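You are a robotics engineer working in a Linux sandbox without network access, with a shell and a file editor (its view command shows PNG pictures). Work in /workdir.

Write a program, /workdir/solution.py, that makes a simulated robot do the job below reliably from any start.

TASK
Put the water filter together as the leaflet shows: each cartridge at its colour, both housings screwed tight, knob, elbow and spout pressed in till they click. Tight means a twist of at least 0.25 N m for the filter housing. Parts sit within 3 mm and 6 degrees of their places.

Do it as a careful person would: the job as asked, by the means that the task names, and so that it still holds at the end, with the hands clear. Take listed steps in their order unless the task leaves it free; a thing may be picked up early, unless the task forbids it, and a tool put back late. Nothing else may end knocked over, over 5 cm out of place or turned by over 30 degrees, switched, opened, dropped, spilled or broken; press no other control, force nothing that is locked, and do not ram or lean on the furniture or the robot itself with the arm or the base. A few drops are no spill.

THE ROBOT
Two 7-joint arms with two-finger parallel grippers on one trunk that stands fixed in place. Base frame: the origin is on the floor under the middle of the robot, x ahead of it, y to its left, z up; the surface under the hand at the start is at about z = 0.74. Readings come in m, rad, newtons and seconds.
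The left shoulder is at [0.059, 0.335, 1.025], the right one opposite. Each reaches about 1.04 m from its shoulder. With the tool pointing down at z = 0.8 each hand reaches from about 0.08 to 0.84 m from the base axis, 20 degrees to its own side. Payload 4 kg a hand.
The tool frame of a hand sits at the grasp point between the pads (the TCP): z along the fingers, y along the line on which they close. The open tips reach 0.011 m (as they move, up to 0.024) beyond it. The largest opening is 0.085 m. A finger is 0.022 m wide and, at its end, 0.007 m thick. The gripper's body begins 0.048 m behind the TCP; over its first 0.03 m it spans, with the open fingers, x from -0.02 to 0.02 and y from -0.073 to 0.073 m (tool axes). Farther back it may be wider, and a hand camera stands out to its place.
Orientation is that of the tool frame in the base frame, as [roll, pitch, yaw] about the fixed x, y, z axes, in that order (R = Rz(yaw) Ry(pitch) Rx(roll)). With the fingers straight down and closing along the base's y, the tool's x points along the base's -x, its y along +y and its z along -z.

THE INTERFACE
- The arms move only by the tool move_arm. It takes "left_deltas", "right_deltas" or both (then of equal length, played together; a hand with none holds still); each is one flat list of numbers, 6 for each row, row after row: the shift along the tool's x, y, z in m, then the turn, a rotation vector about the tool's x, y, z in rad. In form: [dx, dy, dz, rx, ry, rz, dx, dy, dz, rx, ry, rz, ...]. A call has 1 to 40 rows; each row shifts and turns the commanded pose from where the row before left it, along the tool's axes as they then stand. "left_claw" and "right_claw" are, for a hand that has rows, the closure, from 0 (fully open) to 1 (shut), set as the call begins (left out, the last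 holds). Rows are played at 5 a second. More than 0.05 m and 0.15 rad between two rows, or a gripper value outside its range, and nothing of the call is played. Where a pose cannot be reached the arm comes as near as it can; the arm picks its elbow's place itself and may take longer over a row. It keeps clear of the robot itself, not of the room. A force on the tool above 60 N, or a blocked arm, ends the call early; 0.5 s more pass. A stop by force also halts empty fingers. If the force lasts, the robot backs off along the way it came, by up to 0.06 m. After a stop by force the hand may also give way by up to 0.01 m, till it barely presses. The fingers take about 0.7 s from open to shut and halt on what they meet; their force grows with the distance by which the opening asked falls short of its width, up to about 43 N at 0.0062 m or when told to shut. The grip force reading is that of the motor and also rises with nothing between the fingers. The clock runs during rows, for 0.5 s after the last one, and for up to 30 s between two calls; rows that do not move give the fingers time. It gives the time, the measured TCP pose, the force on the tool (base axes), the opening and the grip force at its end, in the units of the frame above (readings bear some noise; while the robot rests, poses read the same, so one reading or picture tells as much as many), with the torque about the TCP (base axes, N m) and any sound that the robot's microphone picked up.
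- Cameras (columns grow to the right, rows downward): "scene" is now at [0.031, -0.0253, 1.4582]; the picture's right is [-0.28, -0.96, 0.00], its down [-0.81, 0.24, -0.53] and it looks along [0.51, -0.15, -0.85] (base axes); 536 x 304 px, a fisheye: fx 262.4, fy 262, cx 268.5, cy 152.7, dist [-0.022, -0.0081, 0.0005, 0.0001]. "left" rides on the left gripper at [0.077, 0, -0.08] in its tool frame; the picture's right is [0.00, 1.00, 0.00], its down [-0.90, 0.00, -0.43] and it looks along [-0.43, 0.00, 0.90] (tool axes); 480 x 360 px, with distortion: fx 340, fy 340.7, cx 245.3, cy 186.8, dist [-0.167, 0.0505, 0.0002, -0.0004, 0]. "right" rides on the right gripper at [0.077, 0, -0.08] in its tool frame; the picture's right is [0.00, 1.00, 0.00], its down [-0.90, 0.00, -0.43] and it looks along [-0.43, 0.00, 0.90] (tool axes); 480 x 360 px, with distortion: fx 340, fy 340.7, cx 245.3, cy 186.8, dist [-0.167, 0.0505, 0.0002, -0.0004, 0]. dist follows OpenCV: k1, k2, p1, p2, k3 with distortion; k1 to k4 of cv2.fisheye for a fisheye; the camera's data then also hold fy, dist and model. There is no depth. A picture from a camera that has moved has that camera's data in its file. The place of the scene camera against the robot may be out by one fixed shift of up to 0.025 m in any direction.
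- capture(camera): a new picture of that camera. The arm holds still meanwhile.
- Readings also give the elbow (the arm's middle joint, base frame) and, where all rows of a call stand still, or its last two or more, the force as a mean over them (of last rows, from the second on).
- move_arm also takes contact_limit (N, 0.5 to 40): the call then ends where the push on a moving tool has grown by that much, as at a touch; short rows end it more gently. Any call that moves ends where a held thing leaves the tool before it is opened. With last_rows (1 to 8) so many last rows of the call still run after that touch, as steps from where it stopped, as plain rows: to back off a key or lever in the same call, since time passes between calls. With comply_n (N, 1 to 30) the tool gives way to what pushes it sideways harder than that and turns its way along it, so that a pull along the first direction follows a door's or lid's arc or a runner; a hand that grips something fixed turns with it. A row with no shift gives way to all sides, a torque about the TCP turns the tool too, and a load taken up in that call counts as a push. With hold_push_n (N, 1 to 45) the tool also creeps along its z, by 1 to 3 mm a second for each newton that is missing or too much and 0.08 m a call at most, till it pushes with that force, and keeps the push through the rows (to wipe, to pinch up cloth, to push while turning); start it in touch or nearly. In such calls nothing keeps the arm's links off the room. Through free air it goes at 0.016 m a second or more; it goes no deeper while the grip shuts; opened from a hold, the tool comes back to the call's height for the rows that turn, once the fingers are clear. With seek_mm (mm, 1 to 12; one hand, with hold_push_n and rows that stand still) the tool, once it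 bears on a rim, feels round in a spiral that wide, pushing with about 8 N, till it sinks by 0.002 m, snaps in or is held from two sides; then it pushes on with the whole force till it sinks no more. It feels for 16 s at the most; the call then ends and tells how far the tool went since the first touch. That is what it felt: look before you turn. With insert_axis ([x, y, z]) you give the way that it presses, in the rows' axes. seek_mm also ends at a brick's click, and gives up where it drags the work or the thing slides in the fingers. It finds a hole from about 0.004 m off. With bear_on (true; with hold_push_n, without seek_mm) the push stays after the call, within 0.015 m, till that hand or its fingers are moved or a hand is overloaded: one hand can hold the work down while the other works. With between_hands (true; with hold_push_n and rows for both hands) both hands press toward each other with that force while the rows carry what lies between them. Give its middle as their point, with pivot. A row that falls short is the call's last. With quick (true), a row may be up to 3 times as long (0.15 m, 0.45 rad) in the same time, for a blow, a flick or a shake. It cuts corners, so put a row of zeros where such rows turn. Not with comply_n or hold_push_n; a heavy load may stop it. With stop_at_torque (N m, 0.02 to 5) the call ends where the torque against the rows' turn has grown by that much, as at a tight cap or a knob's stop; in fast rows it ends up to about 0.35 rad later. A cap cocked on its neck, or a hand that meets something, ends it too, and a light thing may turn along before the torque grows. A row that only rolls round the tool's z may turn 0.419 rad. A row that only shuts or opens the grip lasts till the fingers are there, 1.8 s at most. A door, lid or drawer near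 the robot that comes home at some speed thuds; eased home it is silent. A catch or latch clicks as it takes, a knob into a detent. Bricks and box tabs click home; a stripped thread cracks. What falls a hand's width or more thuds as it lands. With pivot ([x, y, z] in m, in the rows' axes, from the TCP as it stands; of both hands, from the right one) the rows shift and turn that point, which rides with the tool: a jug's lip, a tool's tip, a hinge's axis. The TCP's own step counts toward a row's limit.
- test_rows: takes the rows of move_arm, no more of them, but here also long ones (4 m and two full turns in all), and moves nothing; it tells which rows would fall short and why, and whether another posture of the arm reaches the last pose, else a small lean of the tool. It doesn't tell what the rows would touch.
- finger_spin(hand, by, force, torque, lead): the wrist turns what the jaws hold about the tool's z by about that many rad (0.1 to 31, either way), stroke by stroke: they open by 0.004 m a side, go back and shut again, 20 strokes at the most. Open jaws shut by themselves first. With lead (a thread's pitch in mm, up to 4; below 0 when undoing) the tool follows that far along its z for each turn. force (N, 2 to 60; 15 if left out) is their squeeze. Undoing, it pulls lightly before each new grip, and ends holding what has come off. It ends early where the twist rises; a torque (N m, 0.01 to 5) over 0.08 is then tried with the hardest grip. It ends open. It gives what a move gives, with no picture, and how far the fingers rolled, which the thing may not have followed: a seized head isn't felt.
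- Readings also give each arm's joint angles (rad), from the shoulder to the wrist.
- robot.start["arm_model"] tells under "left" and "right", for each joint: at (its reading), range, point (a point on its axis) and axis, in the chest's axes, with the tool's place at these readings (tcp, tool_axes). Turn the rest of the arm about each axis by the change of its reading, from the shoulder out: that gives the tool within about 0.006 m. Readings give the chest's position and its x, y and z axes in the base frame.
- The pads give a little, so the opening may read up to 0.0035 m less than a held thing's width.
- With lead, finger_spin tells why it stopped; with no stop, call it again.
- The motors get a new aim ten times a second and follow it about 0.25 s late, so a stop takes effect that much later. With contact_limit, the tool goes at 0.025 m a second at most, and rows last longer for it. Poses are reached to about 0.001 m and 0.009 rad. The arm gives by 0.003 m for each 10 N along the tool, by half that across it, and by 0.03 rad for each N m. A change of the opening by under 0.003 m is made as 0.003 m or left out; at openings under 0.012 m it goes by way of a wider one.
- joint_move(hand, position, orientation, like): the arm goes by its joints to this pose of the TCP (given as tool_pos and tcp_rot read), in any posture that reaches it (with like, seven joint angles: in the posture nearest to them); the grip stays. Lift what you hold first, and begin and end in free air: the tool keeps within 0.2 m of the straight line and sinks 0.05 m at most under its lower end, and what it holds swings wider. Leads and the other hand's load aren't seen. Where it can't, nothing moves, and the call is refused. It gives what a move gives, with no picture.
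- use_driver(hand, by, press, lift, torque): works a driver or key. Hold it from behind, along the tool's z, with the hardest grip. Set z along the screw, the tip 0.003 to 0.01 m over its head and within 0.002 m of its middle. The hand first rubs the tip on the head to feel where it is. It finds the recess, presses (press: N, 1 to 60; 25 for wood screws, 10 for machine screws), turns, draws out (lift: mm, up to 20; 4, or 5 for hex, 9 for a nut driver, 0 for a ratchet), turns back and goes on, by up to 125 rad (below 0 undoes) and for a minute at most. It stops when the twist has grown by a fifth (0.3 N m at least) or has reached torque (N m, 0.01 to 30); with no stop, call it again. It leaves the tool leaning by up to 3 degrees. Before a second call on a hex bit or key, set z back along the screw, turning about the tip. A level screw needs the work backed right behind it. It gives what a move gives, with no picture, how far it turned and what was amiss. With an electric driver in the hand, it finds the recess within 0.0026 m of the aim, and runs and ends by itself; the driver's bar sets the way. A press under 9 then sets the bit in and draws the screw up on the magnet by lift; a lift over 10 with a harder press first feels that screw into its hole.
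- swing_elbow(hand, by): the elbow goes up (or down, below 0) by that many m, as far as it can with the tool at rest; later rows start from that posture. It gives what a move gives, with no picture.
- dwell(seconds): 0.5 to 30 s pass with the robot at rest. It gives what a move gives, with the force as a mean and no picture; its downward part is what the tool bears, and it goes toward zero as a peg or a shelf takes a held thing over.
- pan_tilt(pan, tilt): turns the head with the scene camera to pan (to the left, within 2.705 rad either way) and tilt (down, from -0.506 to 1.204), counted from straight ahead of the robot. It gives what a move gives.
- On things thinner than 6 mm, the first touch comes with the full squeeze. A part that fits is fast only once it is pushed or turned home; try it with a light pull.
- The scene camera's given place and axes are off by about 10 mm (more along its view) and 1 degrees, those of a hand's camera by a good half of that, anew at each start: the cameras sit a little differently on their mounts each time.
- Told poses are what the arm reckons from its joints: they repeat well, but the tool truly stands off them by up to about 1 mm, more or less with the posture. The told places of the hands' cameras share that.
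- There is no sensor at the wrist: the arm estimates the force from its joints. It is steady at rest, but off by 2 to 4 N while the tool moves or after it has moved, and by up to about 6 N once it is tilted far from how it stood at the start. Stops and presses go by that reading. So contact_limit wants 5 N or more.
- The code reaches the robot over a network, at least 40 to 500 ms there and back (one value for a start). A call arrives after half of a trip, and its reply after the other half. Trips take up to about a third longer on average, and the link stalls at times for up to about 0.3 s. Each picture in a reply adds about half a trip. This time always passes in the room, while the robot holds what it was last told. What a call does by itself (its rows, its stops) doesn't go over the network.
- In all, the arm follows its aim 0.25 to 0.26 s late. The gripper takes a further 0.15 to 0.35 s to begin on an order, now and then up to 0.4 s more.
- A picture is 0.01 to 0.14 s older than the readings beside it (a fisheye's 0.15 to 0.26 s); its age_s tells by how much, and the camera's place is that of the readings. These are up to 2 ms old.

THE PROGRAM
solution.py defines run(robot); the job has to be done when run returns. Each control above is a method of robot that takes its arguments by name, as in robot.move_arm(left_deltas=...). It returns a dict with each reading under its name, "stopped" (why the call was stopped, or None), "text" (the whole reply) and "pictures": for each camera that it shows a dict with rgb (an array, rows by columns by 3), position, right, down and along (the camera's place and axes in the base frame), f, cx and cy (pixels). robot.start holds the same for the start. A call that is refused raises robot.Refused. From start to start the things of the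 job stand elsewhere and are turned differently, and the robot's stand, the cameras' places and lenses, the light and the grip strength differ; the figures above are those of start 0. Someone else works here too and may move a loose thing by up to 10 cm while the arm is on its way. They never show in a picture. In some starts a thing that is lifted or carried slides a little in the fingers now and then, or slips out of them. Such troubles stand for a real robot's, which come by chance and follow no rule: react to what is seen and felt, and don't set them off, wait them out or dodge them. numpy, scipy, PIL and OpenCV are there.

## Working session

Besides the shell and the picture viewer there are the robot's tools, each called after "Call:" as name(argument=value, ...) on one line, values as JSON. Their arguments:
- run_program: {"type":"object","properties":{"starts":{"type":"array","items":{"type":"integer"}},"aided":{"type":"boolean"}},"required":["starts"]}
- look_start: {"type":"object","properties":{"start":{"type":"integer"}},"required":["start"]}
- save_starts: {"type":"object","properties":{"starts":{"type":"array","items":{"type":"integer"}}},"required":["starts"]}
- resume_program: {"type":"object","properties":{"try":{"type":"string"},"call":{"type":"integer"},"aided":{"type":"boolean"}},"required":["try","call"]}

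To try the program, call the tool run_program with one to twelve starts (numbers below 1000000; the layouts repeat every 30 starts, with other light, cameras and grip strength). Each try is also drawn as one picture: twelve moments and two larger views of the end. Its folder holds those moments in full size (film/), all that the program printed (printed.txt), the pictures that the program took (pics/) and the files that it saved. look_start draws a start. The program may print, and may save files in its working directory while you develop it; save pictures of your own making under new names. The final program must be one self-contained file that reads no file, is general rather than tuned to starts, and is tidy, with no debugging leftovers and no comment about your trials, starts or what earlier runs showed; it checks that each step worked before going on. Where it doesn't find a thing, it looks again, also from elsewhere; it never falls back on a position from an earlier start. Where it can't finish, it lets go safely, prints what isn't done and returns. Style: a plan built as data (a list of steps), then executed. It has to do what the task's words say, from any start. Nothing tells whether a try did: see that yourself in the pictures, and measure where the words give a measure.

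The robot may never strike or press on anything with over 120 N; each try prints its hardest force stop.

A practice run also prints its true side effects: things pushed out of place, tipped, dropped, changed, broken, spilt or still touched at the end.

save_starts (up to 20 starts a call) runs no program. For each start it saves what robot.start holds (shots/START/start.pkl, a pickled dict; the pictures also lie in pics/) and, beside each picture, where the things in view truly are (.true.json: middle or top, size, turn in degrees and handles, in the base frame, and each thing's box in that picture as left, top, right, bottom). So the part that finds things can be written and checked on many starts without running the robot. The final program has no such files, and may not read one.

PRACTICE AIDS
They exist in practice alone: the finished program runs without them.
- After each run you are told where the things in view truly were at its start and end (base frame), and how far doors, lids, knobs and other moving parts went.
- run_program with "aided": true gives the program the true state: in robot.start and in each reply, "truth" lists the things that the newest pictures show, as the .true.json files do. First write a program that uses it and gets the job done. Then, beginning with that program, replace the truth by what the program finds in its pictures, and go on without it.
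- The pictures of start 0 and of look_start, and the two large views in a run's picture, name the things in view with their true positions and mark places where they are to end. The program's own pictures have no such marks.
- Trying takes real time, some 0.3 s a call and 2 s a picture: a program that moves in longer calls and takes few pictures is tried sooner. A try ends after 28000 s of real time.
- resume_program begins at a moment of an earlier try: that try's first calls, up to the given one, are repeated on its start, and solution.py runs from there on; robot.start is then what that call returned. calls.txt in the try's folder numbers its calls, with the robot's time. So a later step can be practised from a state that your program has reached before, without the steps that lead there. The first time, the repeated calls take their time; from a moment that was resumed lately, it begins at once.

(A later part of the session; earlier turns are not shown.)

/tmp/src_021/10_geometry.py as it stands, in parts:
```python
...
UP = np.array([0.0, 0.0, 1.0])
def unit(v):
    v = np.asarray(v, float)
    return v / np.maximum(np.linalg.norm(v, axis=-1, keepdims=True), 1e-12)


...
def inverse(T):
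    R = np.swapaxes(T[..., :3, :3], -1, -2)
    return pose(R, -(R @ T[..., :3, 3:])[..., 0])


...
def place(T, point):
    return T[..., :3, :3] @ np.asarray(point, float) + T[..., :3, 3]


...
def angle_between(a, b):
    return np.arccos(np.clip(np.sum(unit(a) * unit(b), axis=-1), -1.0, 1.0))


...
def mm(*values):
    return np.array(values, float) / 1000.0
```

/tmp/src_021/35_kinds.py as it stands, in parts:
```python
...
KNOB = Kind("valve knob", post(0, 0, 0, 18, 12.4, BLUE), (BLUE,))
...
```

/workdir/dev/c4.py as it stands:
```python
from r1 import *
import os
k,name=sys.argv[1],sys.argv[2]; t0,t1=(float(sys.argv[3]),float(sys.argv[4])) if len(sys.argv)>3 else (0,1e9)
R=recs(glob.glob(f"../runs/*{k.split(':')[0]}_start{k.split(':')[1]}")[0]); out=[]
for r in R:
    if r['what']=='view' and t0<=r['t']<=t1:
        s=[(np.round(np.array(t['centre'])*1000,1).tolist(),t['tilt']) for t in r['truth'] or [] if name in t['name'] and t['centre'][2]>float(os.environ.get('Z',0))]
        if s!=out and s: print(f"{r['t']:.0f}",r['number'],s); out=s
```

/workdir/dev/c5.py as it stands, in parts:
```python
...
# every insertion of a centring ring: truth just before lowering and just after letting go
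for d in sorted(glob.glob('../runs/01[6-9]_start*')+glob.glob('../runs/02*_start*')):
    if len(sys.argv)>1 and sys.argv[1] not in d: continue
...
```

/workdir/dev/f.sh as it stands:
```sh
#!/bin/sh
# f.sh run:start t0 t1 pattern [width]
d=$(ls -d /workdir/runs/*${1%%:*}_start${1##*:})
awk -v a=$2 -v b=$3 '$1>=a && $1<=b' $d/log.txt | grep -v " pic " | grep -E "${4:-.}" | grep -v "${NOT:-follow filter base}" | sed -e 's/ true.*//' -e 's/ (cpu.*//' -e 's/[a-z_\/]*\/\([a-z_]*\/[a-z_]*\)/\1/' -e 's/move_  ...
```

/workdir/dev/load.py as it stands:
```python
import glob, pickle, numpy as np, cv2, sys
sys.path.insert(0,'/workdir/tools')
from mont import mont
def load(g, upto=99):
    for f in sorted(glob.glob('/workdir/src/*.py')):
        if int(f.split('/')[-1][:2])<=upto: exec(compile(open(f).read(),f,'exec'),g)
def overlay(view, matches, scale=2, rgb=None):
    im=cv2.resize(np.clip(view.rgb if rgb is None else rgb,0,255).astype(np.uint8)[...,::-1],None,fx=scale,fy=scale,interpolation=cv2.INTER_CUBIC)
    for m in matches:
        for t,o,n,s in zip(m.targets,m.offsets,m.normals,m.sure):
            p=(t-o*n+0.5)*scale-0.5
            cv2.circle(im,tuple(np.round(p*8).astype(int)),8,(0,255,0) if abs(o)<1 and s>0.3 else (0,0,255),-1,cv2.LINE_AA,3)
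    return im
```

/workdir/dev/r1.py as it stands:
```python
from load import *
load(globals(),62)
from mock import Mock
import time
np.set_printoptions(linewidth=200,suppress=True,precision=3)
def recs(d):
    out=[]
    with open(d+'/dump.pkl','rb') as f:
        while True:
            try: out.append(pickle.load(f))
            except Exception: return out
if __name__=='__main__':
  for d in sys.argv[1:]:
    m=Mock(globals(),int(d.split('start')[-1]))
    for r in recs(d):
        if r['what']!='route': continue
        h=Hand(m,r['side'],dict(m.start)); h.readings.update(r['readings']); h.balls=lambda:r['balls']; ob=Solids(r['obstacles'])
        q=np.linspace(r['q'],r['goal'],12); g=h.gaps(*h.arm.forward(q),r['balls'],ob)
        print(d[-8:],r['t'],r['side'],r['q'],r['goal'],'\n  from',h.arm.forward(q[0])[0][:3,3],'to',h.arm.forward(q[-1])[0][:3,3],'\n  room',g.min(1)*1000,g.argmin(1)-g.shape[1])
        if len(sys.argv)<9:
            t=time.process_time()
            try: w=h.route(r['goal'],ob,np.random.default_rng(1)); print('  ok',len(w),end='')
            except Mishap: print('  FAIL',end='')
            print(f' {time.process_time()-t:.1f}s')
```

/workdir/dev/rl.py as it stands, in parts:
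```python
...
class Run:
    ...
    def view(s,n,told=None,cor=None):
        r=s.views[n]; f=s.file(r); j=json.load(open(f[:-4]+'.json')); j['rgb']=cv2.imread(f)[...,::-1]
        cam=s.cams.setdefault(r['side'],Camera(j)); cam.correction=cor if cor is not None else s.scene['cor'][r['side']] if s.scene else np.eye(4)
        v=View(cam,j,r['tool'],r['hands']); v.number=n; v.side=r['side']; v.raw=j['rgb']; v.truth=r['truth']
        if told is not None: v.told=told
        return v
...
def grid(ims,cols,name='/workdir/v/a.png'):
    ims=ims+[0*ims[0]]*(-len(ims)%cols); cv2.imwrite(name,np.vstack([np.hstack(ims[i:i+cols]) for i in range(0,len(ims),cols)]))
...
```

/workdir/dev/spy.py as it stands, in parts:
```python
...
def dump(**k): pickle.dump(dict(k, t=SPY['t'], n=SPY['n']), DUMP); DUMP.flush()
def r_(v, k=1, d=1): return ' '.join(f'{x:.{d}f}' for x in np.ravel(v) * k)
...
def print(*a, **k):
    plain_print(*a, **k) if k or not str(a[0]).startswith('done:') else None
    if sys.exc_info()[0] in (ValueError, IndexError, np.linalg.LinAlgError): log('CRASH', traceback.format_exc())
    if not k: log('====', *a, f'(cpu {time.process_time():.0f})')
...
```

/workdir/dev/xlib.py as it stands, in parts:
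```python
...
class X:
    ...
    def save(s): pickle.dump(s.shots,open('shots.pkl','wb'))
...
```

View /workdir/runs/022_start276/film.png

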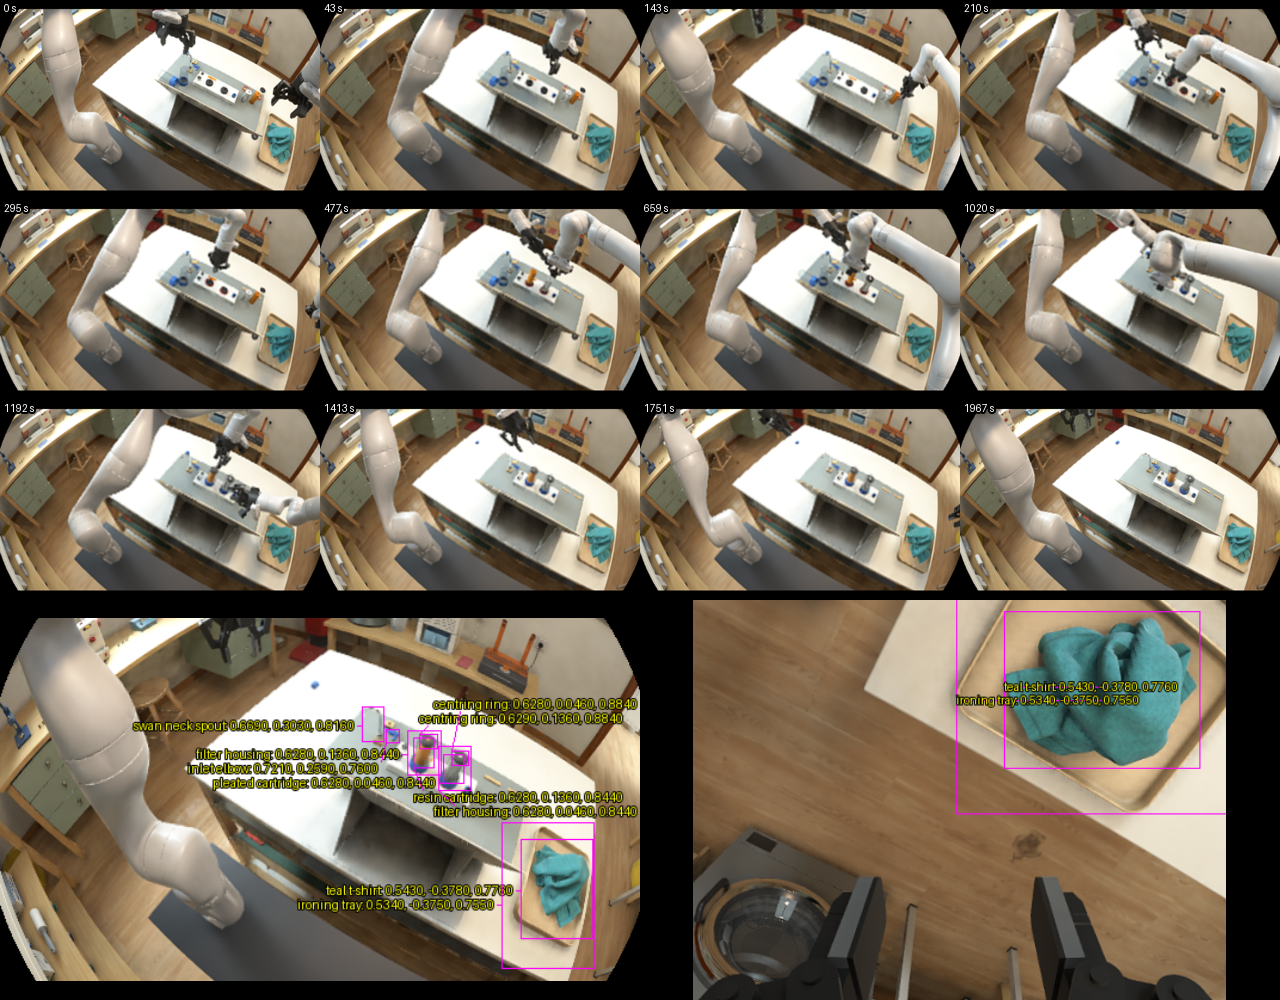

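```bash
cd /workdir/runs/022_start276; ls . film; ls pics | sed -n '225,240p'; tail -5 printed.txt
```

```text
.:
calls.txt
dump.pkl
film
film.png
log.txt
pics
printed.txt
solution.py

film:
00_0s.png
01_43s.png
02_143s.png
03_210s.png
04_295s.png
05_477s.png
06_659s.png
07_1020s.png
08_1192s.png
09_1413s.png
10_1751s.png
11_1967s.png
519_left.json
519_left.png
561_left.json
561_left.png
564_right.json
564_right.png
570_left.json
570_left.png
572_left.json
572_left.png
579_left.json
579_left.png
581_left.json
581_left.png
585_left.json
585_left.png
knob clicked onto the valve: the valve knob was not found
not done: knob clicked onto the valve
not done: elbow clicked into the blue port
not done: spout clicked into the chrome port
end 1966.7 calls 849 pics 261 cpu 355
```

```bash
cd /workdir/dev; export OMP_NUM_THREADS=1 OPENBLAS_NUM_THREADS=1; python3 - <<'E'
import json,numpy as np,cv2,glob
from PIL import Image
d='/workdir/shots/6/pics/'; print(glob.glob(d+'*scene*'))
c=json.load(open(glob.glob(d+'*scene.json')[0])); print({k:c[k] for k in c if k not in('rgb',)})
im=Image.open('/workdir/runs/022_start276/film/11_1967s.png'); print(im.size)
im.resize((im.width*2,im.height*2),Image.LANCZOS).save('/workdir/v/a.png')
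E
grep "====" ../runs/022_start289/log.txt | tail -14 | cut -c1-140; python3 c4.py 022:289 elbow 1200 3000 | head -30
```

```text
['/workdir/shots/6/pics/000_scene.png', '/workdir/shots/6/pics/000_scene.json', '/workdir/shots/6/pics/000_scene.true.json']
{'position': [0.0241, 0.0488, 1.4613], 'right': [0.5199, -0.8542, 0.0], 'down': [-0.7065, -0.43, -0.5621], 'along': [0.4802, 0.2922, -0.827], 'f': 262.4, 'cx': 268.5, 'cy': 152.7, 'fy': 262.0, 'dist': [-0.022, -0.0081, 0.0005, 0.0001], 'model': 'fisheye', 'age_s': 0.211}
(640, 400)
 726.4 ==== done: housing screwed over the pleated cartridge (cpu 179)
 976.4 ==== done: housing screwed over the resin cartridge (cpu 219)
1094.0 ==== done: knob clicked onto the valve (cpu 243)
1118.6 ==== elbow clicked into the blue port: the left hand met something on its way to the inlet elbow (cpu 247)
1229.7 ==== elbow clicked into the blue port: the left hand met something on its way to the inlet elbow (cpu 259)
1320.5 ==== elbow clicked into the blue port: there is no way to grip the inlet elbow (cpu 275)
1442.1 ==== elbow clicked into the blue port: the left hand met something on its way to the inlet elbow (cpu 289)
1557.0 ==== elbow clicked into the blue port: the left hand met something on its way to the inlet elbow (cpu 301)
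1660.6 ==== elbow clicked into the blue port: the inlet elbow is not where it was (cpu 311)
1775.9 ==== elbow clicked into the blue port: the left hand met something on its way to the inlet elbow (cpu 322)
1863.5 ==== elbow clicked into the blue port: there is no way to grip the inlet elbow (cpu 339)
1981.9 ==== elbow clicked into the blue port: the left hand met something on its way to the inlet elbow (cpu 350)
2267.5 ==== done: elbow clicked into the blue port (cpu 405)
2385.8 ==== done: spout clicked into the chrome port (cpu 439)
1201 136 [([714.0, 189.0, 760.0], 91)]
2111 304 [([445.0, 82.0, 910.0], 62)]
2144 308 [([627.0, -124.0, 860.0], 3)]
2165 311 [([627.0, -123.0, 825.0], 1)]
2194 314 [([628.0, -123.0, 809.0], 0)]
2268 322 [([628.0, -123.0, 808.0], 0)]
```

View /workdir/v/a.png

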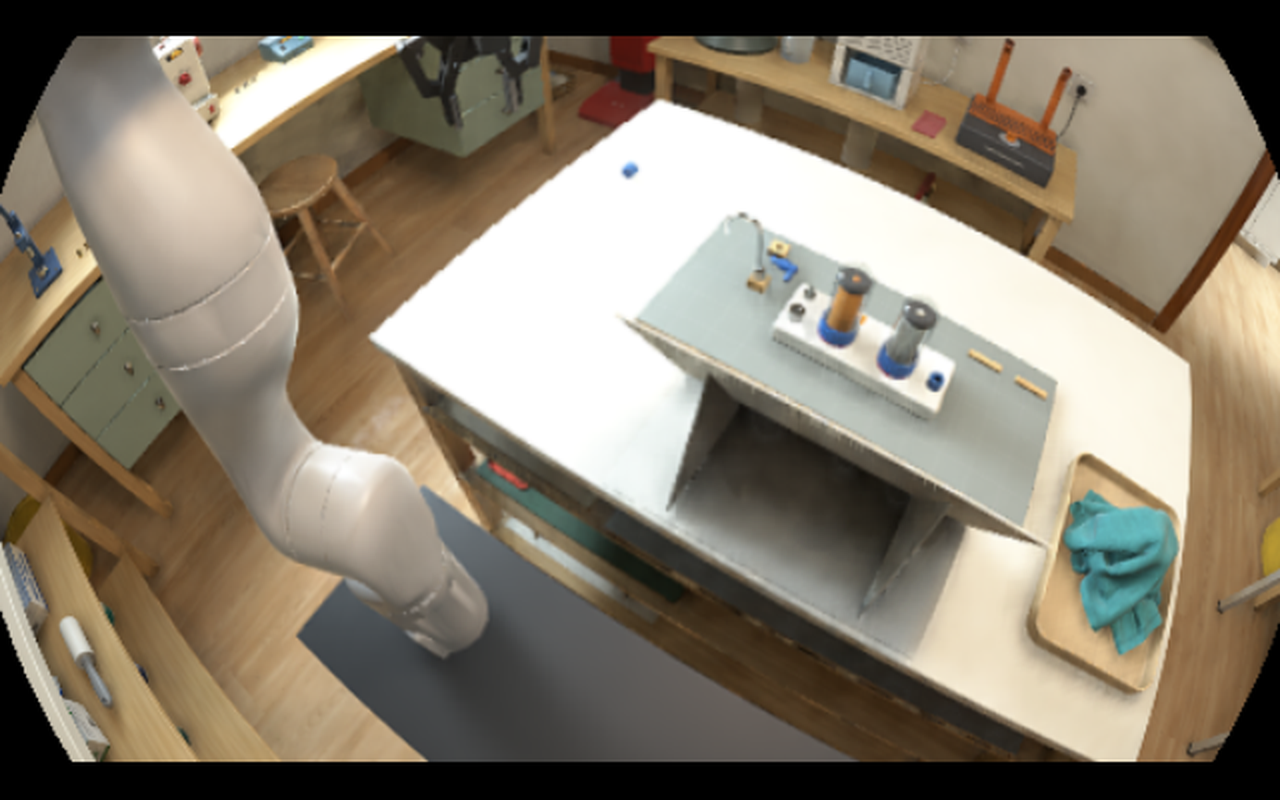

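```bash
cd /workdir/dev; export OMP_NUM_THREADS=1 OPENBLAS_NUM_THREADS=1; python3 - <<'E'
import json,numpy as np,cv2,glob
f=glob.glob('/workdir/runs/022_start276/pics/*scene.json') or ['/workdir/shots/6/pics/000_scene.json']; c=json.load(open(f[0])); print(f[0])
K=np.array([[c['f'],0,c['cx']],[0,c['fy'],c['cy']],[0,0,1]]); R=np.array([c['right'],c['down'],c['along']]).T
for n,p in dict(knob=(630,170),c1=(660,100),c2=(372,338),c3=(1190,362),e4=(1138,760),board1=(724,226),board2=(1057,382)).items():
    q=np.array([[[p[0]/2.388,(p[1]-36)/2.388]]]); u=cv2.fisheye.undistortPoints(q,K,np.array(c['dist']))[0,0]; r=R@np.r_[u,1]; print(n,(c['position']+r*(0.745-c['position'][2])/r[2]).round(3))
E
./f.sh 022:289 1100 1230 "#|locate" 170 | grep -v swing | head; ./f.sh 022:289 1420 1445 "#|locate" 170 | grep -v swing | head;  ./f.sh 022:289 1540 1560 "#|locate" 170 | grep -v swing | head -4;  ./f.sh 022:289 1760 1776 "#|locate" 170 | grep -v swing | head -4; ./f.sh 022:289 1965 2110 "#|locate" 170 | grep -v swing | head -14
```

```text
/workdir/runs/022_start276/pics/000_scene.json
knob [0.847 0.627 0.745]
c1 [1.124 0.734 0.745]
c2 [0.277 0.734 0.745]
c3 [ 1.126 -0.583  0.745]
e4 [ 0.299 -0.584  0.745]
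board1 [0.8   0.396 0.745]
board2 [ 0.832 -0.247  0.745]
1107.9 # 548 take/jaws L 1 left_claw=0.52 | p 104.4 -28.9 152.4 | F 1.1 0.8 0.8 | w 41.5 g0 
1112.4 inlet elbow locate [117] share 0.75 n 49 moved 0.2 0.3 -1.0 4.3deg ERR 0.3 0.1 0.7 tilt 89.2/91 yaw 0.9
1116.0 # 552 feel L 14 c8 | p 222.0 -71.0 76.4 | F -0.2 0.6 1.7 | w 41.5 g0 
1116.0 inlet elbow locate [117, 118] share 0.86 n 130 moved -1.2 -0.4 -1.7 6.4deg ERR -0.8 -0.2 -1.6 tilt 85.9/91 yaw 1.9
1118.6 # 554 feel L 8 c8 | p 215.8 -68.5 56.1 | F -0.4 1.9 2.9 | w 41.5 g0 STOP 8
1122.2 # 555 recover L 15 | p 237.2 -81.2 139.6 | F -0.2 -0.3 0.0 | w 41.5 g0 
1213.8 # 600 take/jaws L 1 left_claw=0.52 | p 489.9 241.6 390.3 | F 0.6 1.2 1.7 | w 41.5 g0 
1223.2 inlet elbow locate [138] share 0.87 n 62 moved -2.8 -3.4 -0.6 0.1deg ERR -1.3 -0.3 -2.2 tilt 90.0/91 yaw 0.4
1226.9 # 604 feel L 14 c8 | p 222.5 -70.7 73.4 | F -0.5 0.7 1.8 | w 41.5 g0 
1226.9 inlet elbow locate [138, 139] share 0.84 n 128 moved -0.2 -0.1 -0.6 0.1deg ERR -1.5 -0.4 -2.8 tilt 89.9/91 yaw 0.3
1426.4 # 695 take/jaws L 1 left_claw=0.52 | p 490.5 241.3 390.7 | F 1.6 0.5 0.3 | w 41.5 g0 
1435.8 inlet elbow locate [178] share 0.87 n 62 moved -2.9 -3.4 -0.6 0.1deg ERR -1.5 -0.3 -2.2 tilt 90.0/91 yaw 0.5
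1439.6 # 699 feel L 14 c8 | p 222.4 -68.7 73.0 | F 0.0 -0.1 0.4 | w 41.5 g0 
1439.6 inlet elbow locate [178, 179] share 0.87 n 137 moved 0.0 -0.2 -0.6 0.2deg ERR -1.5 -0.5 -2.8 tilt 89.8/91 yaw 0.3
1442.1 # 701 feel L 7 c8 | p 216.3 -69.3 50.7 | F -0.3 0.7 1.4 | w 41.5 g0 STOP 7
1541.3 # 748 take/jaws L 1 left_claw=0.52 | p 489.9 241.3 390.9 | F 0.7 -1.2 -0.3 | w 41.5 g0 
1550.8 inlet elbow locate [199] share 0.85 n 60 moved -2.7 -3.7 -0.7 0.8deg ERR -1.2 -0.4 -2.4 tilt 90.0/91 yaw 0.3
1554.4 # 752 feel L 14 c8 | p 221.8 -70.5 73.4 | F 0.9 0.4 1.7 | w 41.5 g0 
1554.4 inlet elbow locate [199, 200] share 0.86 n 135 moved -0.1 -0.1 -0.4 0.1deg ERR -1.4 -0.5 -2.7 tilt 89.9/91 yaw 0.2
1769.5 inlet elbow locate [241] share 0.88 n 63 moved -2.8 -3.7 -0.9 0.3deg ERR -1.3 -0.3 -2.5 tilt 89.8/91 yaw 0.3
1773.2 # 853 feel L 14 c8 | p 222.2 -70.3 73.7 | F -0.3 0.5 0.7 | w 41.5 g0 
1773.2 inlet elbow locate [241, 242] share 0.85 n 130 moved -0.1 -0.0 -0.3 0.1deg ERR -1.4 -0.3 -2.8 tilt 89.7/91 yaw 0.4
1775.9 # 855 feel L 8 c8 | p 216.7 -70.3 49.8 | F 0.7 1.3 1.4 | w 41.5 g0 STOP 8
1966.8 # 943 take/jaws L 1 left_claw=0.52 | p 489.8 241.7 389.8 | F 0.9 1.2 -0.2 | w 41.5 g0 
1975.4 inlet elbow locate [281] share 0.90 n 64 moved -2.7 -3.5 -0.7 0.0deg ERR -1.3 -0.2 -2.3 tilt 90.0/91 yaw 0.4
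1979.2 # 947 feel L 14 c8 | p 223.3 -71.2 74.3 | F 1.0 0.0 0.3 | w 41.5 g0 
1979.2 inlet elbow locate [281, 282] share 0.87 n 137 moved -0.2 -0.2 -0.6 0.1deg ERR -1.5 -0.3 -2.9 tilt 89.9/91 yaw 0.3
1981.9 # 949 feel L 8 c8 | p 216.7 -69.7 49.7 | F 1.1 1.5 1.4 | w 41.5 g0 STOP 8
1985.6 # 950 recover L 16 | p 243.4 -76.6 137.7 | F 0.5 0.8 -1.6 | w 41.5 g0 
2077.2 # 995 take/jaws L 1 left_claw=0.52 | p 490.1 241.1 390.5 | F 1.7 0.0 -0.1 | w 41.5 g0 
2085.8 inlet elbow locate [302] share 0.89 n 63 moved -2.7 -3.7 -0.7 0.2deg ERR -1.3 -0.2 -2.4 tilt 90.0/91 yaw 0.3
2089.5 # 999 feel L 14 c8 | p 222.5 -70.3 74.5 | F 0.6 0.9 1.0 | w 41.5 g0 
2089.5 inlet elbow locate [302, 303] share 0.86 n 135 moved -0.2 -0.2 -0.4 0.1deg ERR -1.5 -0.3 -2.8 tilt 89.9/91 yaw 0.3
2092.1 # 1001 feel L 8 c8 | p 214.2 -67.6 40.8 | F 1.5 0.4 3.6 | w 41.5 g0 
2093.5 # 1002 close_in/shut L 1 left_claw=1 | p 213.8 -67.1 40.4 | F 0.8 1.3 1.2 | w 17.5 g54 
2094.7 # 1003 slide L 3 | p 213.7 -68.8 129.4 | F 0.1 0.8 -0.9 | w 17.5 g55 
2104.2 # 1007 hand_over/jaws R 1 right_claw=0.55 | p -469.8 238.2 392.4 | F 1.2 0.8 2.0 | w 38.7 g0 
```

```bash
cd /workdir/dev; export OMP_NUM_THREADS=1 OPENBLAS_NUM_THREADS=1; cat rl.py | sed -n 1,60p | cut -c1-220; sed -n 40,58p ../src/35_kinds.py; sed -n 84,93p ../src/35_kinds.py
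```

```text
"""Reloads the views and follow calls of a run."""
from load import *
load(globals(),62)
import json, os
KINDS={k.name:k for k in (BASE,BOARD,SEAL,PLEATED,RESIN,CENTRER,HOUSING,KNOB,ELBOW,SPOUT,TRAY,LEAFLET)}
MID = {'swan neck spout': mm(21.5, 0, 63), 'valve knob': mm(0, 0, 10), 'inlet elbow': mm(-8, 0, 22), 'filter base': mm(0, 0, 44)}
class Run:
    def __init__(s,name):
        s.dir=glob.glob(f'/workdir/runs/*{name.split(":")[0]}_start{name.split(":")[1]}')[0]; s.recs=[]
        with open(s.dir+'/dump.pkl','rb') as f:
            while True:
                try: s.recs.append(pickle.load(f))
                except Exception: break
        s.views={r['number']:r for r in s.recs if r['what']=='view'}; s.follows=[r for r in s.recs if r['what']=='follow']
        s.files=[f for f in sorted(glob.glob(s.dir+'/pics/*.png')) if not os.path.basename(f).startswith('000')]
        s.scene=next((r for r in s.recs if r['what']=='scene'),None); s.cams={}
    def view(s,n,told=None,cor=None):
        r=s.views[n]; f=s.file(r); j=json.load(open(f[:-4]+'.json')); j['rgb']=cv2.imread(f)[...,::-1]
        cam=s.cams.setdefault(r['side'],Camera(j)); cam.correction=cor if cor is not None else s.scene['cor'][r['side']] if s.scene else np.eye(4)
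        v=View(cam,j,r['tool'],r['hands']); v.number=n; v.side=r['side']; v.raw=j['rgb']; v.truth=r['truth']
        if told is not None: v.told=told
        return v
    def file(s,r):
        if not hasattr(s,'order'): s.order=sorted(s.files,key=lambda f:int(os.path.basename(f).split('_')[0]))
        f=s.order[r['number']-1]; assert r['side'] in f and np.abs(np.array(json.load(open(f[:-4]+'.json'))['position'])-r['told'][:3,3]).max()<2e-4
        return f
    def of(s,f): return [s.view(*v) for v in f['views']]
    def fix(s,items): return items
    def kind(s,f):
        k=KINDS[f['kind']]
        if k is BASE: k=copy(k); k.shape=Solids(f['shape'])
        return k
def err(kind,P,views):
    ts=[t for v in views[-2:] for t in v.truth or [] if t['name']==kind.name]
    if not ts: return None
    c=place(P,MID.get(kind.name,kind.middle)); t=min(ts[::-1],key=lambda t:round(np.linalg.norm(t['centre']-c),2))
    return np.r_[(c-t['centre'])*1000,np.degrees(angle_between(P[:3,2],UP))-t['tilt']]
def crop(v,kind,T,others,size=400,marks=True,reach=3,pad=.012):
    px=v.project(apply(T,kind.balls[:,:3])); px=np.clip(px,0,np.array(v.camera.shape[::-1])); c=(px.min(0)+px.max(0))/2
    h=np.ptp(px,axis=0).max()/2+(pad+kind.balls[:,3].max())*340/np.linalg.norm(place(T,kind.middle)-v.eye); k=size/2/h
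    M=np.array([[k,0,size/2-k*c[0]],[0,k,size/2-k*c[1]]]); im=cv2.warpAffine(np.ascontiguousarray(v.raw[...,::-1]),M,(size,size),flags=cv2.INTER_CUBIC)
    if marks:
        m=Match(v,kind.shape,T,others,reach)
        for t,o,n,s in zip(m.targets,m.offsets,m.normals,m.sure):
            p=(t-o*n/(n@n)-c)*k+size/2; cv2.circle(im,tuple(np.round(p*8).astype(int)),10,(0,255,0) if abs(o)<1.2 and s>0.3 else (0,0,255),-1,cv2.LINE_AA,3)
    cv2.putText(im,str(v.number),(4,16),0,.5,(0,255,255),1)
    return im
def grid(ims,cols,name='/workdir/v/a.png'):
    ims=ims+[0*ims[0]]*(-len(ims)%cols); cv2.imwrite(name,np.vstack([np.hstack(ims[i:i+cols]) for i in range(0,len(ims),cols)]))
if __name__=='__main__':
    # rl.py run:start word view [word view ...]   (word 'raw' shows whole picture)
    R=Run(sys.argv[1]); ims=[]; a=sys.argv[2:]; marks=not os.environ.get('NOMARK')
    for w,n in zip(a[::2],a[1::2]):
        if w=='raw': im=np.zeros((400,400,3),np.uint8); im[:300]=cv2.resize(R.view(int(n)).raw[...,::-1],(400,300)); cv2.putText(im,n,(4,320),0,.5,(0,255,255),1); ims.append(im); continue
        f=max([f for f in R.follows if w in f['kind'] and f['views'][-1][0]==int(n)],key=lambda f:f['share'])
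        ims+=[crop(v,R.kind(f),f['out'],f['others'],marks=marks) for v in R.of(f)[-2:]]
    grid(ims,4 if len(ims)>3 else len(ims))
STANDS = (190, -115), (185, -35)
INLET, OUTLET, VALVE = (-105, 12), (105, 20), (105, -28)
DECK, BOARD_TOP = 44, 12

BASE = Kind("filter base",
            block((-125, -50, BOARD_TOP), (125, 50, DECK), WHITE, 0)
            + block((19, -43, DECK - 14), (71, -25, DECK + 0.2), ORANGE)
            + [item for x, y in BOSSES.values() for item in post(x, y, DECK, 56, 21, DARK)
               + post(x, y, 56, 76, 4.75, DARK, edges=LIMBS)]
            + post(*INLET, DECK, 60, 10.8, BLUE) + post(*OUTLET, DECK, 60, 11, STEEL)
            + post(*VALVE, DECK, 50, 9, STEEL) + post(*VALVE, 50, 63, 3.5, STEEL, edges=LIMBS),
            marks=[item for x, y in BOSSES.values() for item in post(x, y, 28, 68, 18, DARK)]
            + post(*INLET, 43, 61, 8, BLUE) + rod((22, -34, DECK), (68, -34, DECK), 3, ORANGE)
            + lines([(-45, -34, DECK), (-105, -30, DECK)], 6, WHITE), round=False, flat=True)
BOARD = Kind("parts board",
             block((-300, -160, 0), (300, 120, 11), WOOD, 0) + block((-300, -160, 11), (300, 120, 11.5), MAT)
             + [block((x - 13.3, y - 13.3, 11), (x + 13.3, y + 13.3, 28), WOOD)[0] for x, y in STANDS]
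             + [block((x - 28.4, -115.8, 11), (x + 28.4, -104.2, 19), WOOD)[0] for x in (-255, -170)], (WOOD,),
             round=False, flat=True)
ELBOW = Kind("inlet elbow",
             post(0, 0, 0, 14, 4.6, BLUE) + post(0, 0, 14, 28.5, 8.6, BLUE) + post(0, 0, 28.5, 42.5, 7.3, BLUE)
             + rod((0, 0, 36.8), (-24.5, 0, 36.8), 4.7, BLUE), (BLUE,), round=False, stem=14, droop=0.17)
SPOUT = Kind("swan neck spout",
             post(0, 0, 0, 14, 4.6, STEEL) + post(0, 0, 14, 30, 8.7, STEEL)
             + post(0, 0, 30, 99.5, 3.8, STEEL, edges=LIMBS) + post(48, 0, 88.5, 99.5, 3.8, STEEL)
             + bend((24, 0, 99.5), (-1, 0, 0), (0, 0, 1), 24, (np.arange(8) + 0.5) * np.pi / 8, 7.6, STEEL),
             (STEEL,), round=False, stem=14)
```

```bash
cd /workdir/dev; export OMP_NUM_THREADS=1 OPENBLAS_NUM_THREADS=1; python3 - <<'E'
from rl import *
R=Run('022:289'); ims=[]
for n in (118,139,303):
    im=np.zeros((400,533,3),np.uint8); im[:]=cv2.resize(R.view(n).raw[...,::-1],(533,400)); ims.append(im)
R=Run('022:276')
for n in (115,116,117):
    v=R.view(n); im=np.zeros((400,533,3),np.uint8); im[:]=cv2.resize(v.raw[...,::-1],(533,400)); ims.append(im)
grid(ims,3)
E
python3 c4.py 022:289 spout 900 2300 | head; grep -n "" ../src/30_things.py | sed -n 1,51p | cut -c1-170 | grep -i -A14 "def hand_"
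```

```text
962 104 [([669.0, 203.0, 816.0], 7)]
1052 112 [([668.0, 203.0, 816.0], 7)]
1087 115 [([668.0, 203.0, 816.0], 8)]
1239 140 [([669.0, 202.0, 816.0], 7)]
1785 243 [([669.0, 203.0, 816.0], 7)]
1990 283 [([683.0, 201.0, 816.0], 6)]
2111 304 [([682.0, 201.0, 816.0], 6)]
2194 314 [([683.0, 201.0, 816.0], 6)]
2268 322 [([683.0, 202.0, 816.0], 7)]
22:def hand_body(width):
23:    """All of the hand behind its pads: the fingers' links, the palm, the cameras and the wrist."""
24:    inner, tip = 500 * width, 1000 * fingertip(width)
25:    swing = 0.8 * (1 - width / FULL_OPENING)
26:    knuckle = 30.6 + 31.7 * np.cos(swing - 0.12), -83.5 + 31.7 * np.sin(swing - 0.12)
27:    out = []
28:    for side in (-1, 1):
29:        out += block((-7.5, side * (inner + 3), tip - 42), (7.5, side * (inner + 13), tip - 6), BLACK, 0)
30:        out += rod((0, side * (inner + 8), tip - 41), (0, side * (inner + 31), tip - 52), 9, BLACK, edges=0)
31:        out += rod((0, side * (inner + 24), tip - 44), (0, side * knuckle[0], knuckle[1] - 8), 9, BLACK, edges=0)
32:        for x in (-13, 13):
33:            out += rod((x, side * (inner + 7.5), tip - 38), (x, side * 13.2, -77.5), 7, BLACK, edges=0)
34:    out += block((-20, -42, -105), (20, 42, -62), BLACK, 0) + post(0, 0, -190, -78, 42, BLACK, edges=0)
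35:    out += post(0, 0, -355, -125, 48, BLACK, edges=0) + block((30, -48, -172), (82, 48, -140), BLACK, 0)
36:    out += block((-55, -20, -130), (-33, 20, -92), BLACK, 0) + rod((35, 0, -125), (78, 0, -102), 9, BLACK, edges=0)
--
45:def hand_balls(width):
46:    return np.r_[pad_balls(width), Solids(hand_body(width)).balls()]
47:
48:
49:def hand_solids(T, width):
50:    return Solids(pads(width) + hand_body(width)).at(T)
51:
```

View /workdir/v/a.png

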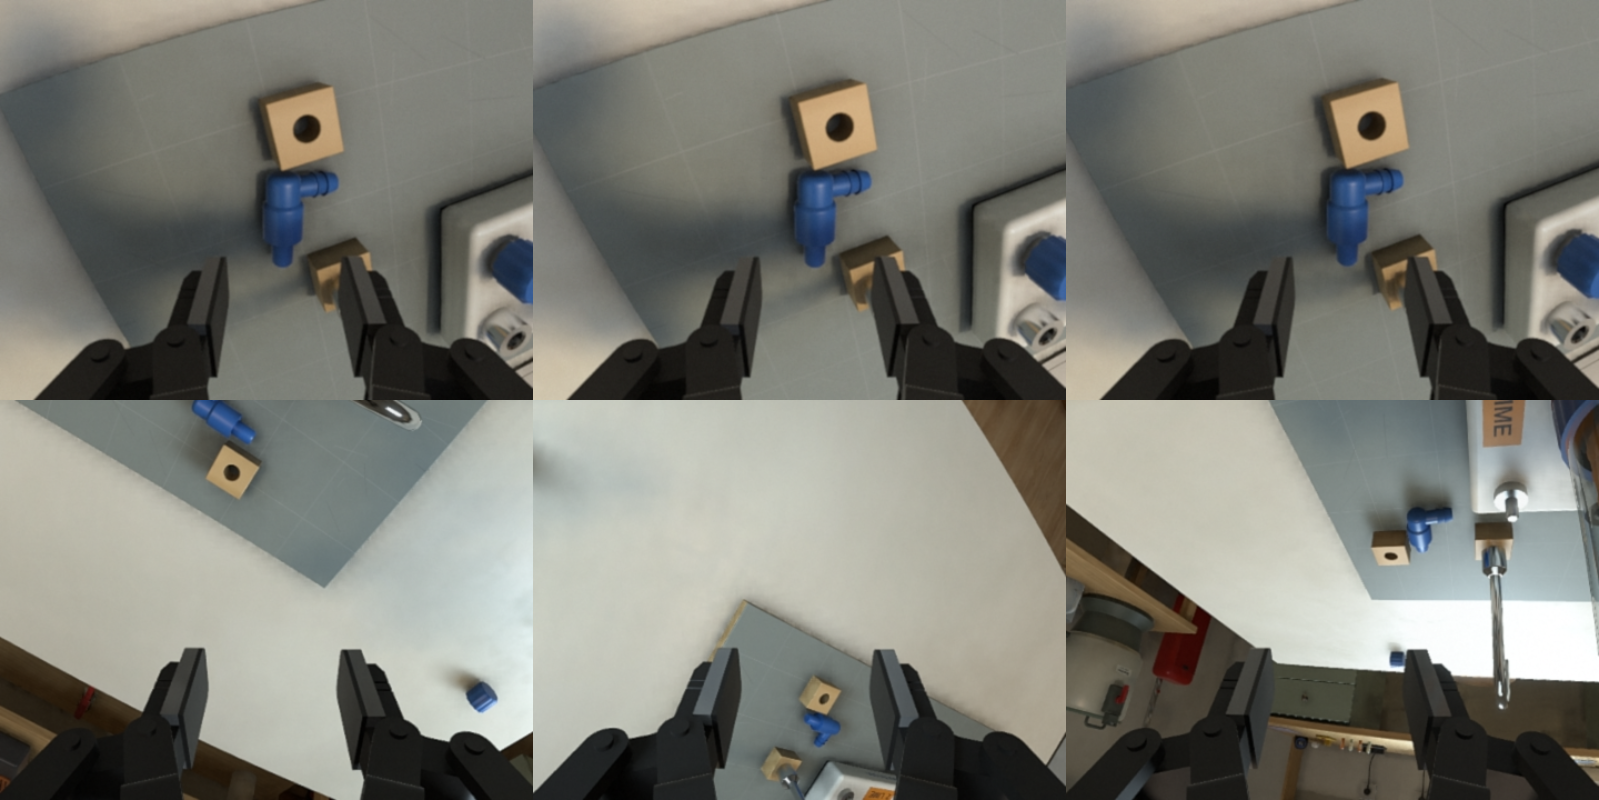

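```bash
cd /workdir/dev; export OMP_NUM_THREADS=1 OPENBLAS_NUM_THREADS=1; grep -l "knob.*slipped" ../runs/0*/log.txt; python3 - <<'E'
from rl import *
R=Run('022:289')
for f in R.follows:
    if 'swan' in f['kind']: print(int(f['t']) if 't' in f else '', f['where'], round(f['share'],2)); break
S=R.scene; print(S.keys())
for n,T in S['parts']:
    if 'swan' in n: print(n,(place(T,mm(21.5,0,63))*1000).round(1),np.degrees(angle_between(T[:3,2],UP)))
E
grep -c "" ../runs/022_start289/log.txt; grep -i "review\|found\|scene" ../runs/022_start289/log.txt | head -5 | cut -c1-200; sed -n 1,200p spy.py | cut -c1-200
```

```text
../runs/019_start184/log.txt
../runs/020_start212/log.txt
../runs/022_start276/log.txt
2287 take/close_in/locate/track 0.86
dict_keys(['what', 'B', 'D', 'L', 'Y', 'parts', 'cor', 't', 'n'])
swan neck spout [674.4 199.6 814.3] 4.251523646978779
1450


# ---------------------------------------------------------------- development aids
import os, sys, time, pickle, traceback
START = int(os.getcwd().split('start')[-1])
LOG, DUMP = open('log.txt', 'w'), open('dump.pkl', 'wb')
SPY = dict(t=0.0, n=0, pics=0, truth=[], job=None)
MID = {'swan neck spout': mm(21.5, 0, 63), 'valve knob': mm(0, 0, 10), 'inlet elbow': mm(-8, 0, 22), 'filter base': mm(0, 0, 44)}
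def log(*a): print(f"{SPY['t']:6.1f}", *a, file=LOG, flush=True)
def dump(**k): pickle.dump(dict(k, t=SPY['t'], n=SPY['n']), DUMP); DUMP.flush()
def r_(v, k=1, d=1): return ' '.join(f'{x:.{d}f}' for x in np.ravel(v) * k)
def where():
    f, names = sys._getframe(2), []
    while f:
        if f.f_code.co_name not in ('call', 'rows', 'f', 'g', '<lambda>', 'persist', 'run', 'plain_run', '<module>', 'advance', 'bring', '<listcomp>', '<genexpr>') and 'Mishap' in f.f_globals: names.a
        f = f.f_back
    return '/'.join(names[::-1][-4:])
def versus(kind, P):
    ts = [t for tr in SPY['truth'][-2:] for t in tr or [] if t['name'] == kind.name]
    if not ts or P is None: return 'no truth'
    c = place(P, MID.get(kind.name, kind.middle)); t = min(ts[::-1], key=lambda t: round(np.linalg.norm(t['centre'] - c), 2))
    yaw = '' if kind.round else f" yaw {np.degrees(wrapped(np.arctan2(P[1, 0], P[0, 0]) - np.radians(t['yaw']))):.1f}"
    return f"ERR {r_(c - t['centre'], 1000)} tilt {np.degrees(angle_between(P[:3, 2], UP)):.1f}/{t['tilt']}{yaw} true {r_(t['centre'], 1000, 0)}"
class Spy:
    def __init__(s, r): s.r = r; s.start = r.start; s.Refused = r.Refused
    def __getattr__(s, n):
        def f(**k):
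            SPY['n'] += 1
            try: r = getattr(s.r, n)(**k)
            except s.r.Refused as e: log('#', SPY['n'], where(), n, 'REFUSED', str(e)[:150]); raise
            if n == 'capture':
                SPY['pics'] += 1; SPY['truth'].append(r.get('truth')); log('#', SPY['n'], where(), 'pic', SPY['pics'], k['camera']); return r
            SPY['t'] = r['t']; h = k.get('hand') or ('left' if 'left_deltas' in k else 'right')
            job = SPY['job']; p = np.array(r[h + '_tool_pos'])
            if job and job.scene.base.T is not None: p = place(inverse(job.scene.base.T), p)
            opts = ' '.join(f'{a}={b:.2f}' for a, b in k.items() if isinstance(b, (int, float)))
            rows = len(k[h + '_deltas']) // 6 if h + '_deltas' in k else ''
            log('#', SPY['n'], where(), h[0].upper(), n[:5], rows, opts, '| p', r_(p, 1000), '| F', r_(r[h + '_wrist_force']), '| M', r_(r[h + '_ft_torque'], 1, 2), '| w', r_(r[h + '_gripper_width'], 
                f"STOP {r['stopped'][:70]}" if r['stopped'] else '', f"HEARD {r['heard']}" if r.get('heard') else '')
            return r
        return f
def wrap(cls, name, after):
    inner = getattr(cls, name)
    def g(*a, **k):
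        out = inner(*a, **k); after(out, *a, **k); return out
    setattr(cls, name, g)
def tag(view, self, hand):
    view.number = SPY['pics']; dump(what='view', number=view.number, side=hand.side, told=view.told, tool=view.tool, hands=view.hands, truth=SPY['truth'][-1])
wrap(Lookout, 'view', tag)
def seen(views): return [(v.number, v.told, v.camera.correction) for v in views]
plain_follow = follow
def follow(kind, T, views, others, spread, chance, axes=None):
    c = time.process_time(); fit = plain_follow(kind, T, views, others, spread, chance, axes)
    log('  follow', kind.name, where(), [v.number for v in views], f'share {fit.share:.2f} n {fit.found:.0f} moved', r_(place(fit.T, kind.middle) - place(T, kind.middle), 1000), f'{np.degrees(np.linal
    dump(what='follow', kind=kind.name, shape=kind.shape.items, T=T, views=seen(views), others=others, spread=spread, axes=axes, out=fit.T, share=fit.share, where=where())
    return fit
def found(ok, self, part, views, least, near=None):
    SPY['truth'].append([t for v in views for t in SPY['truth'][:] [SPY['index'][v.number]] or []]); SPY['truth'].append(SPY['truth'][-1])
    log('  find', part.kind.name, len(views), f'rating {part.rating:.2f}', versus(part.kind, part.T))
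SPY['index'] = {}
wrap(Lookout, 'view', lambda view, *a: SPY['index'].update({view.number: len(SPY['truth']) - 1}))
wrap(Scene, 'find', found)
wrap(Job, '__init__', lambda out, self, robot: SPY.update(job=self))
wrap(Job, 'survey', lambda out, self: dump(what='scene', B=self.scene.base.T, D=self.scene.board.T, L=self.scene.leaflet.T, Y=self.scene.tray.T, parts=[(p.kind.name, p.T) for p in self.scene.parts], c
plain_route = Hand.route
def route(hand, goal, obstacles, chance):
    c = time.process_time()
    try: return plain_route(hand, goal, obstacles, chance)
    finally:
        if time.process_time() - c > 2: log('  slow route', where(), f'{time.process_time() - c:.0f} s'); dump(what='route', side=hand.side, q=hand.q, goal=goal, balls=hand.balls(), obstacles=[o.items
Hand.route = route
plain_print = print
def print(*a, **k):
    plain_print(*a, **k) if k or not str(a[0]).startswith('done:') else None
    if sys.exc_info()[0] in (ValueError, IndexError, np.linalg.LinAlgError): log('CRASH', traceback.format_exc())
    if not k: log('====', *a, f'(cpu {time.process_time():.0f})')
plain_run = run
def run(robot):
    try: plain_run(Spy(robot))
    except Exception: log(traceback.format_exc()); raise
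    plain_print('end', SPY['t'], 'calls', SPY['n'], 'pics', SPY['pics'], 'cpu', round(time.process_time()))
```

```bash
cd /workdir/dev; export OMP_NUM_THREADS=1 OPENBLAS_NUM_THREADS=1; for k in 019:184 020:212; do python3 c4.py $k knob 900 3000 | tr '\n' ' ' | cut -c1-600; echo; done; python3 - <<'E'
from rl import *
out=[]
for d in sorted(glob.glob('../runs/01[6-9]_start*')+glob.glob('../runs/02*_start*')):
    if not os.path.exists(d+'/dump.pkl'): continue
    try: R=Run(d.split('/')[-1].replace('_start',':'))
    except Exception as e: continue
    for f in R.follows:
        if 'knob' in f['kind'] and f['share']>.5:
            for v in f['views']:
                e=unit(place(inverse(f['out']),v[1][:3,3])-KNOB.middle)
                if e[2]<0.1: out.append((round(float(e[2]),2),d.split('/')[-1],v[0],f['where'][-30:]))
print(sorted(set(out))[:10])
E
```

```text
1255 169 [([823.0, 157.0, 750.0], 0)] 1501 188 [([781.0, 111.0, 762.0], 0)] 1536 192 [([753.0, 54.0, 762.0], 0)] 1577 198 [([671.0, 43.0, 851.0], 1)] 1582 200 [([669.0, 44.0, 816.0], 5)] 1582 201 [([669.0, 43.0, 816.0], 5)] 1602 202 [([670.0, 44.0, 800.0], 0)] 

1217 123 [([776.0, 148.0, 762.0], 0)] 1231 125 [([777.0, 146.0, 762.0], 0)] 1267 130 [([771.0, 148.0, 762.0], 0)] 1318 135 [([636.0, -8.0, 855.0], 0)] 1323 137 [([636.0, -9.0, 817.0], 4)] 1327 139 [([635.0, -8.0, 816.0], 7)] 1352 141 [([637.0, -9.0, 801.0], 0)] 1387 144 [([637.0, -9.0, 800.0], 0)] 

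[]
```

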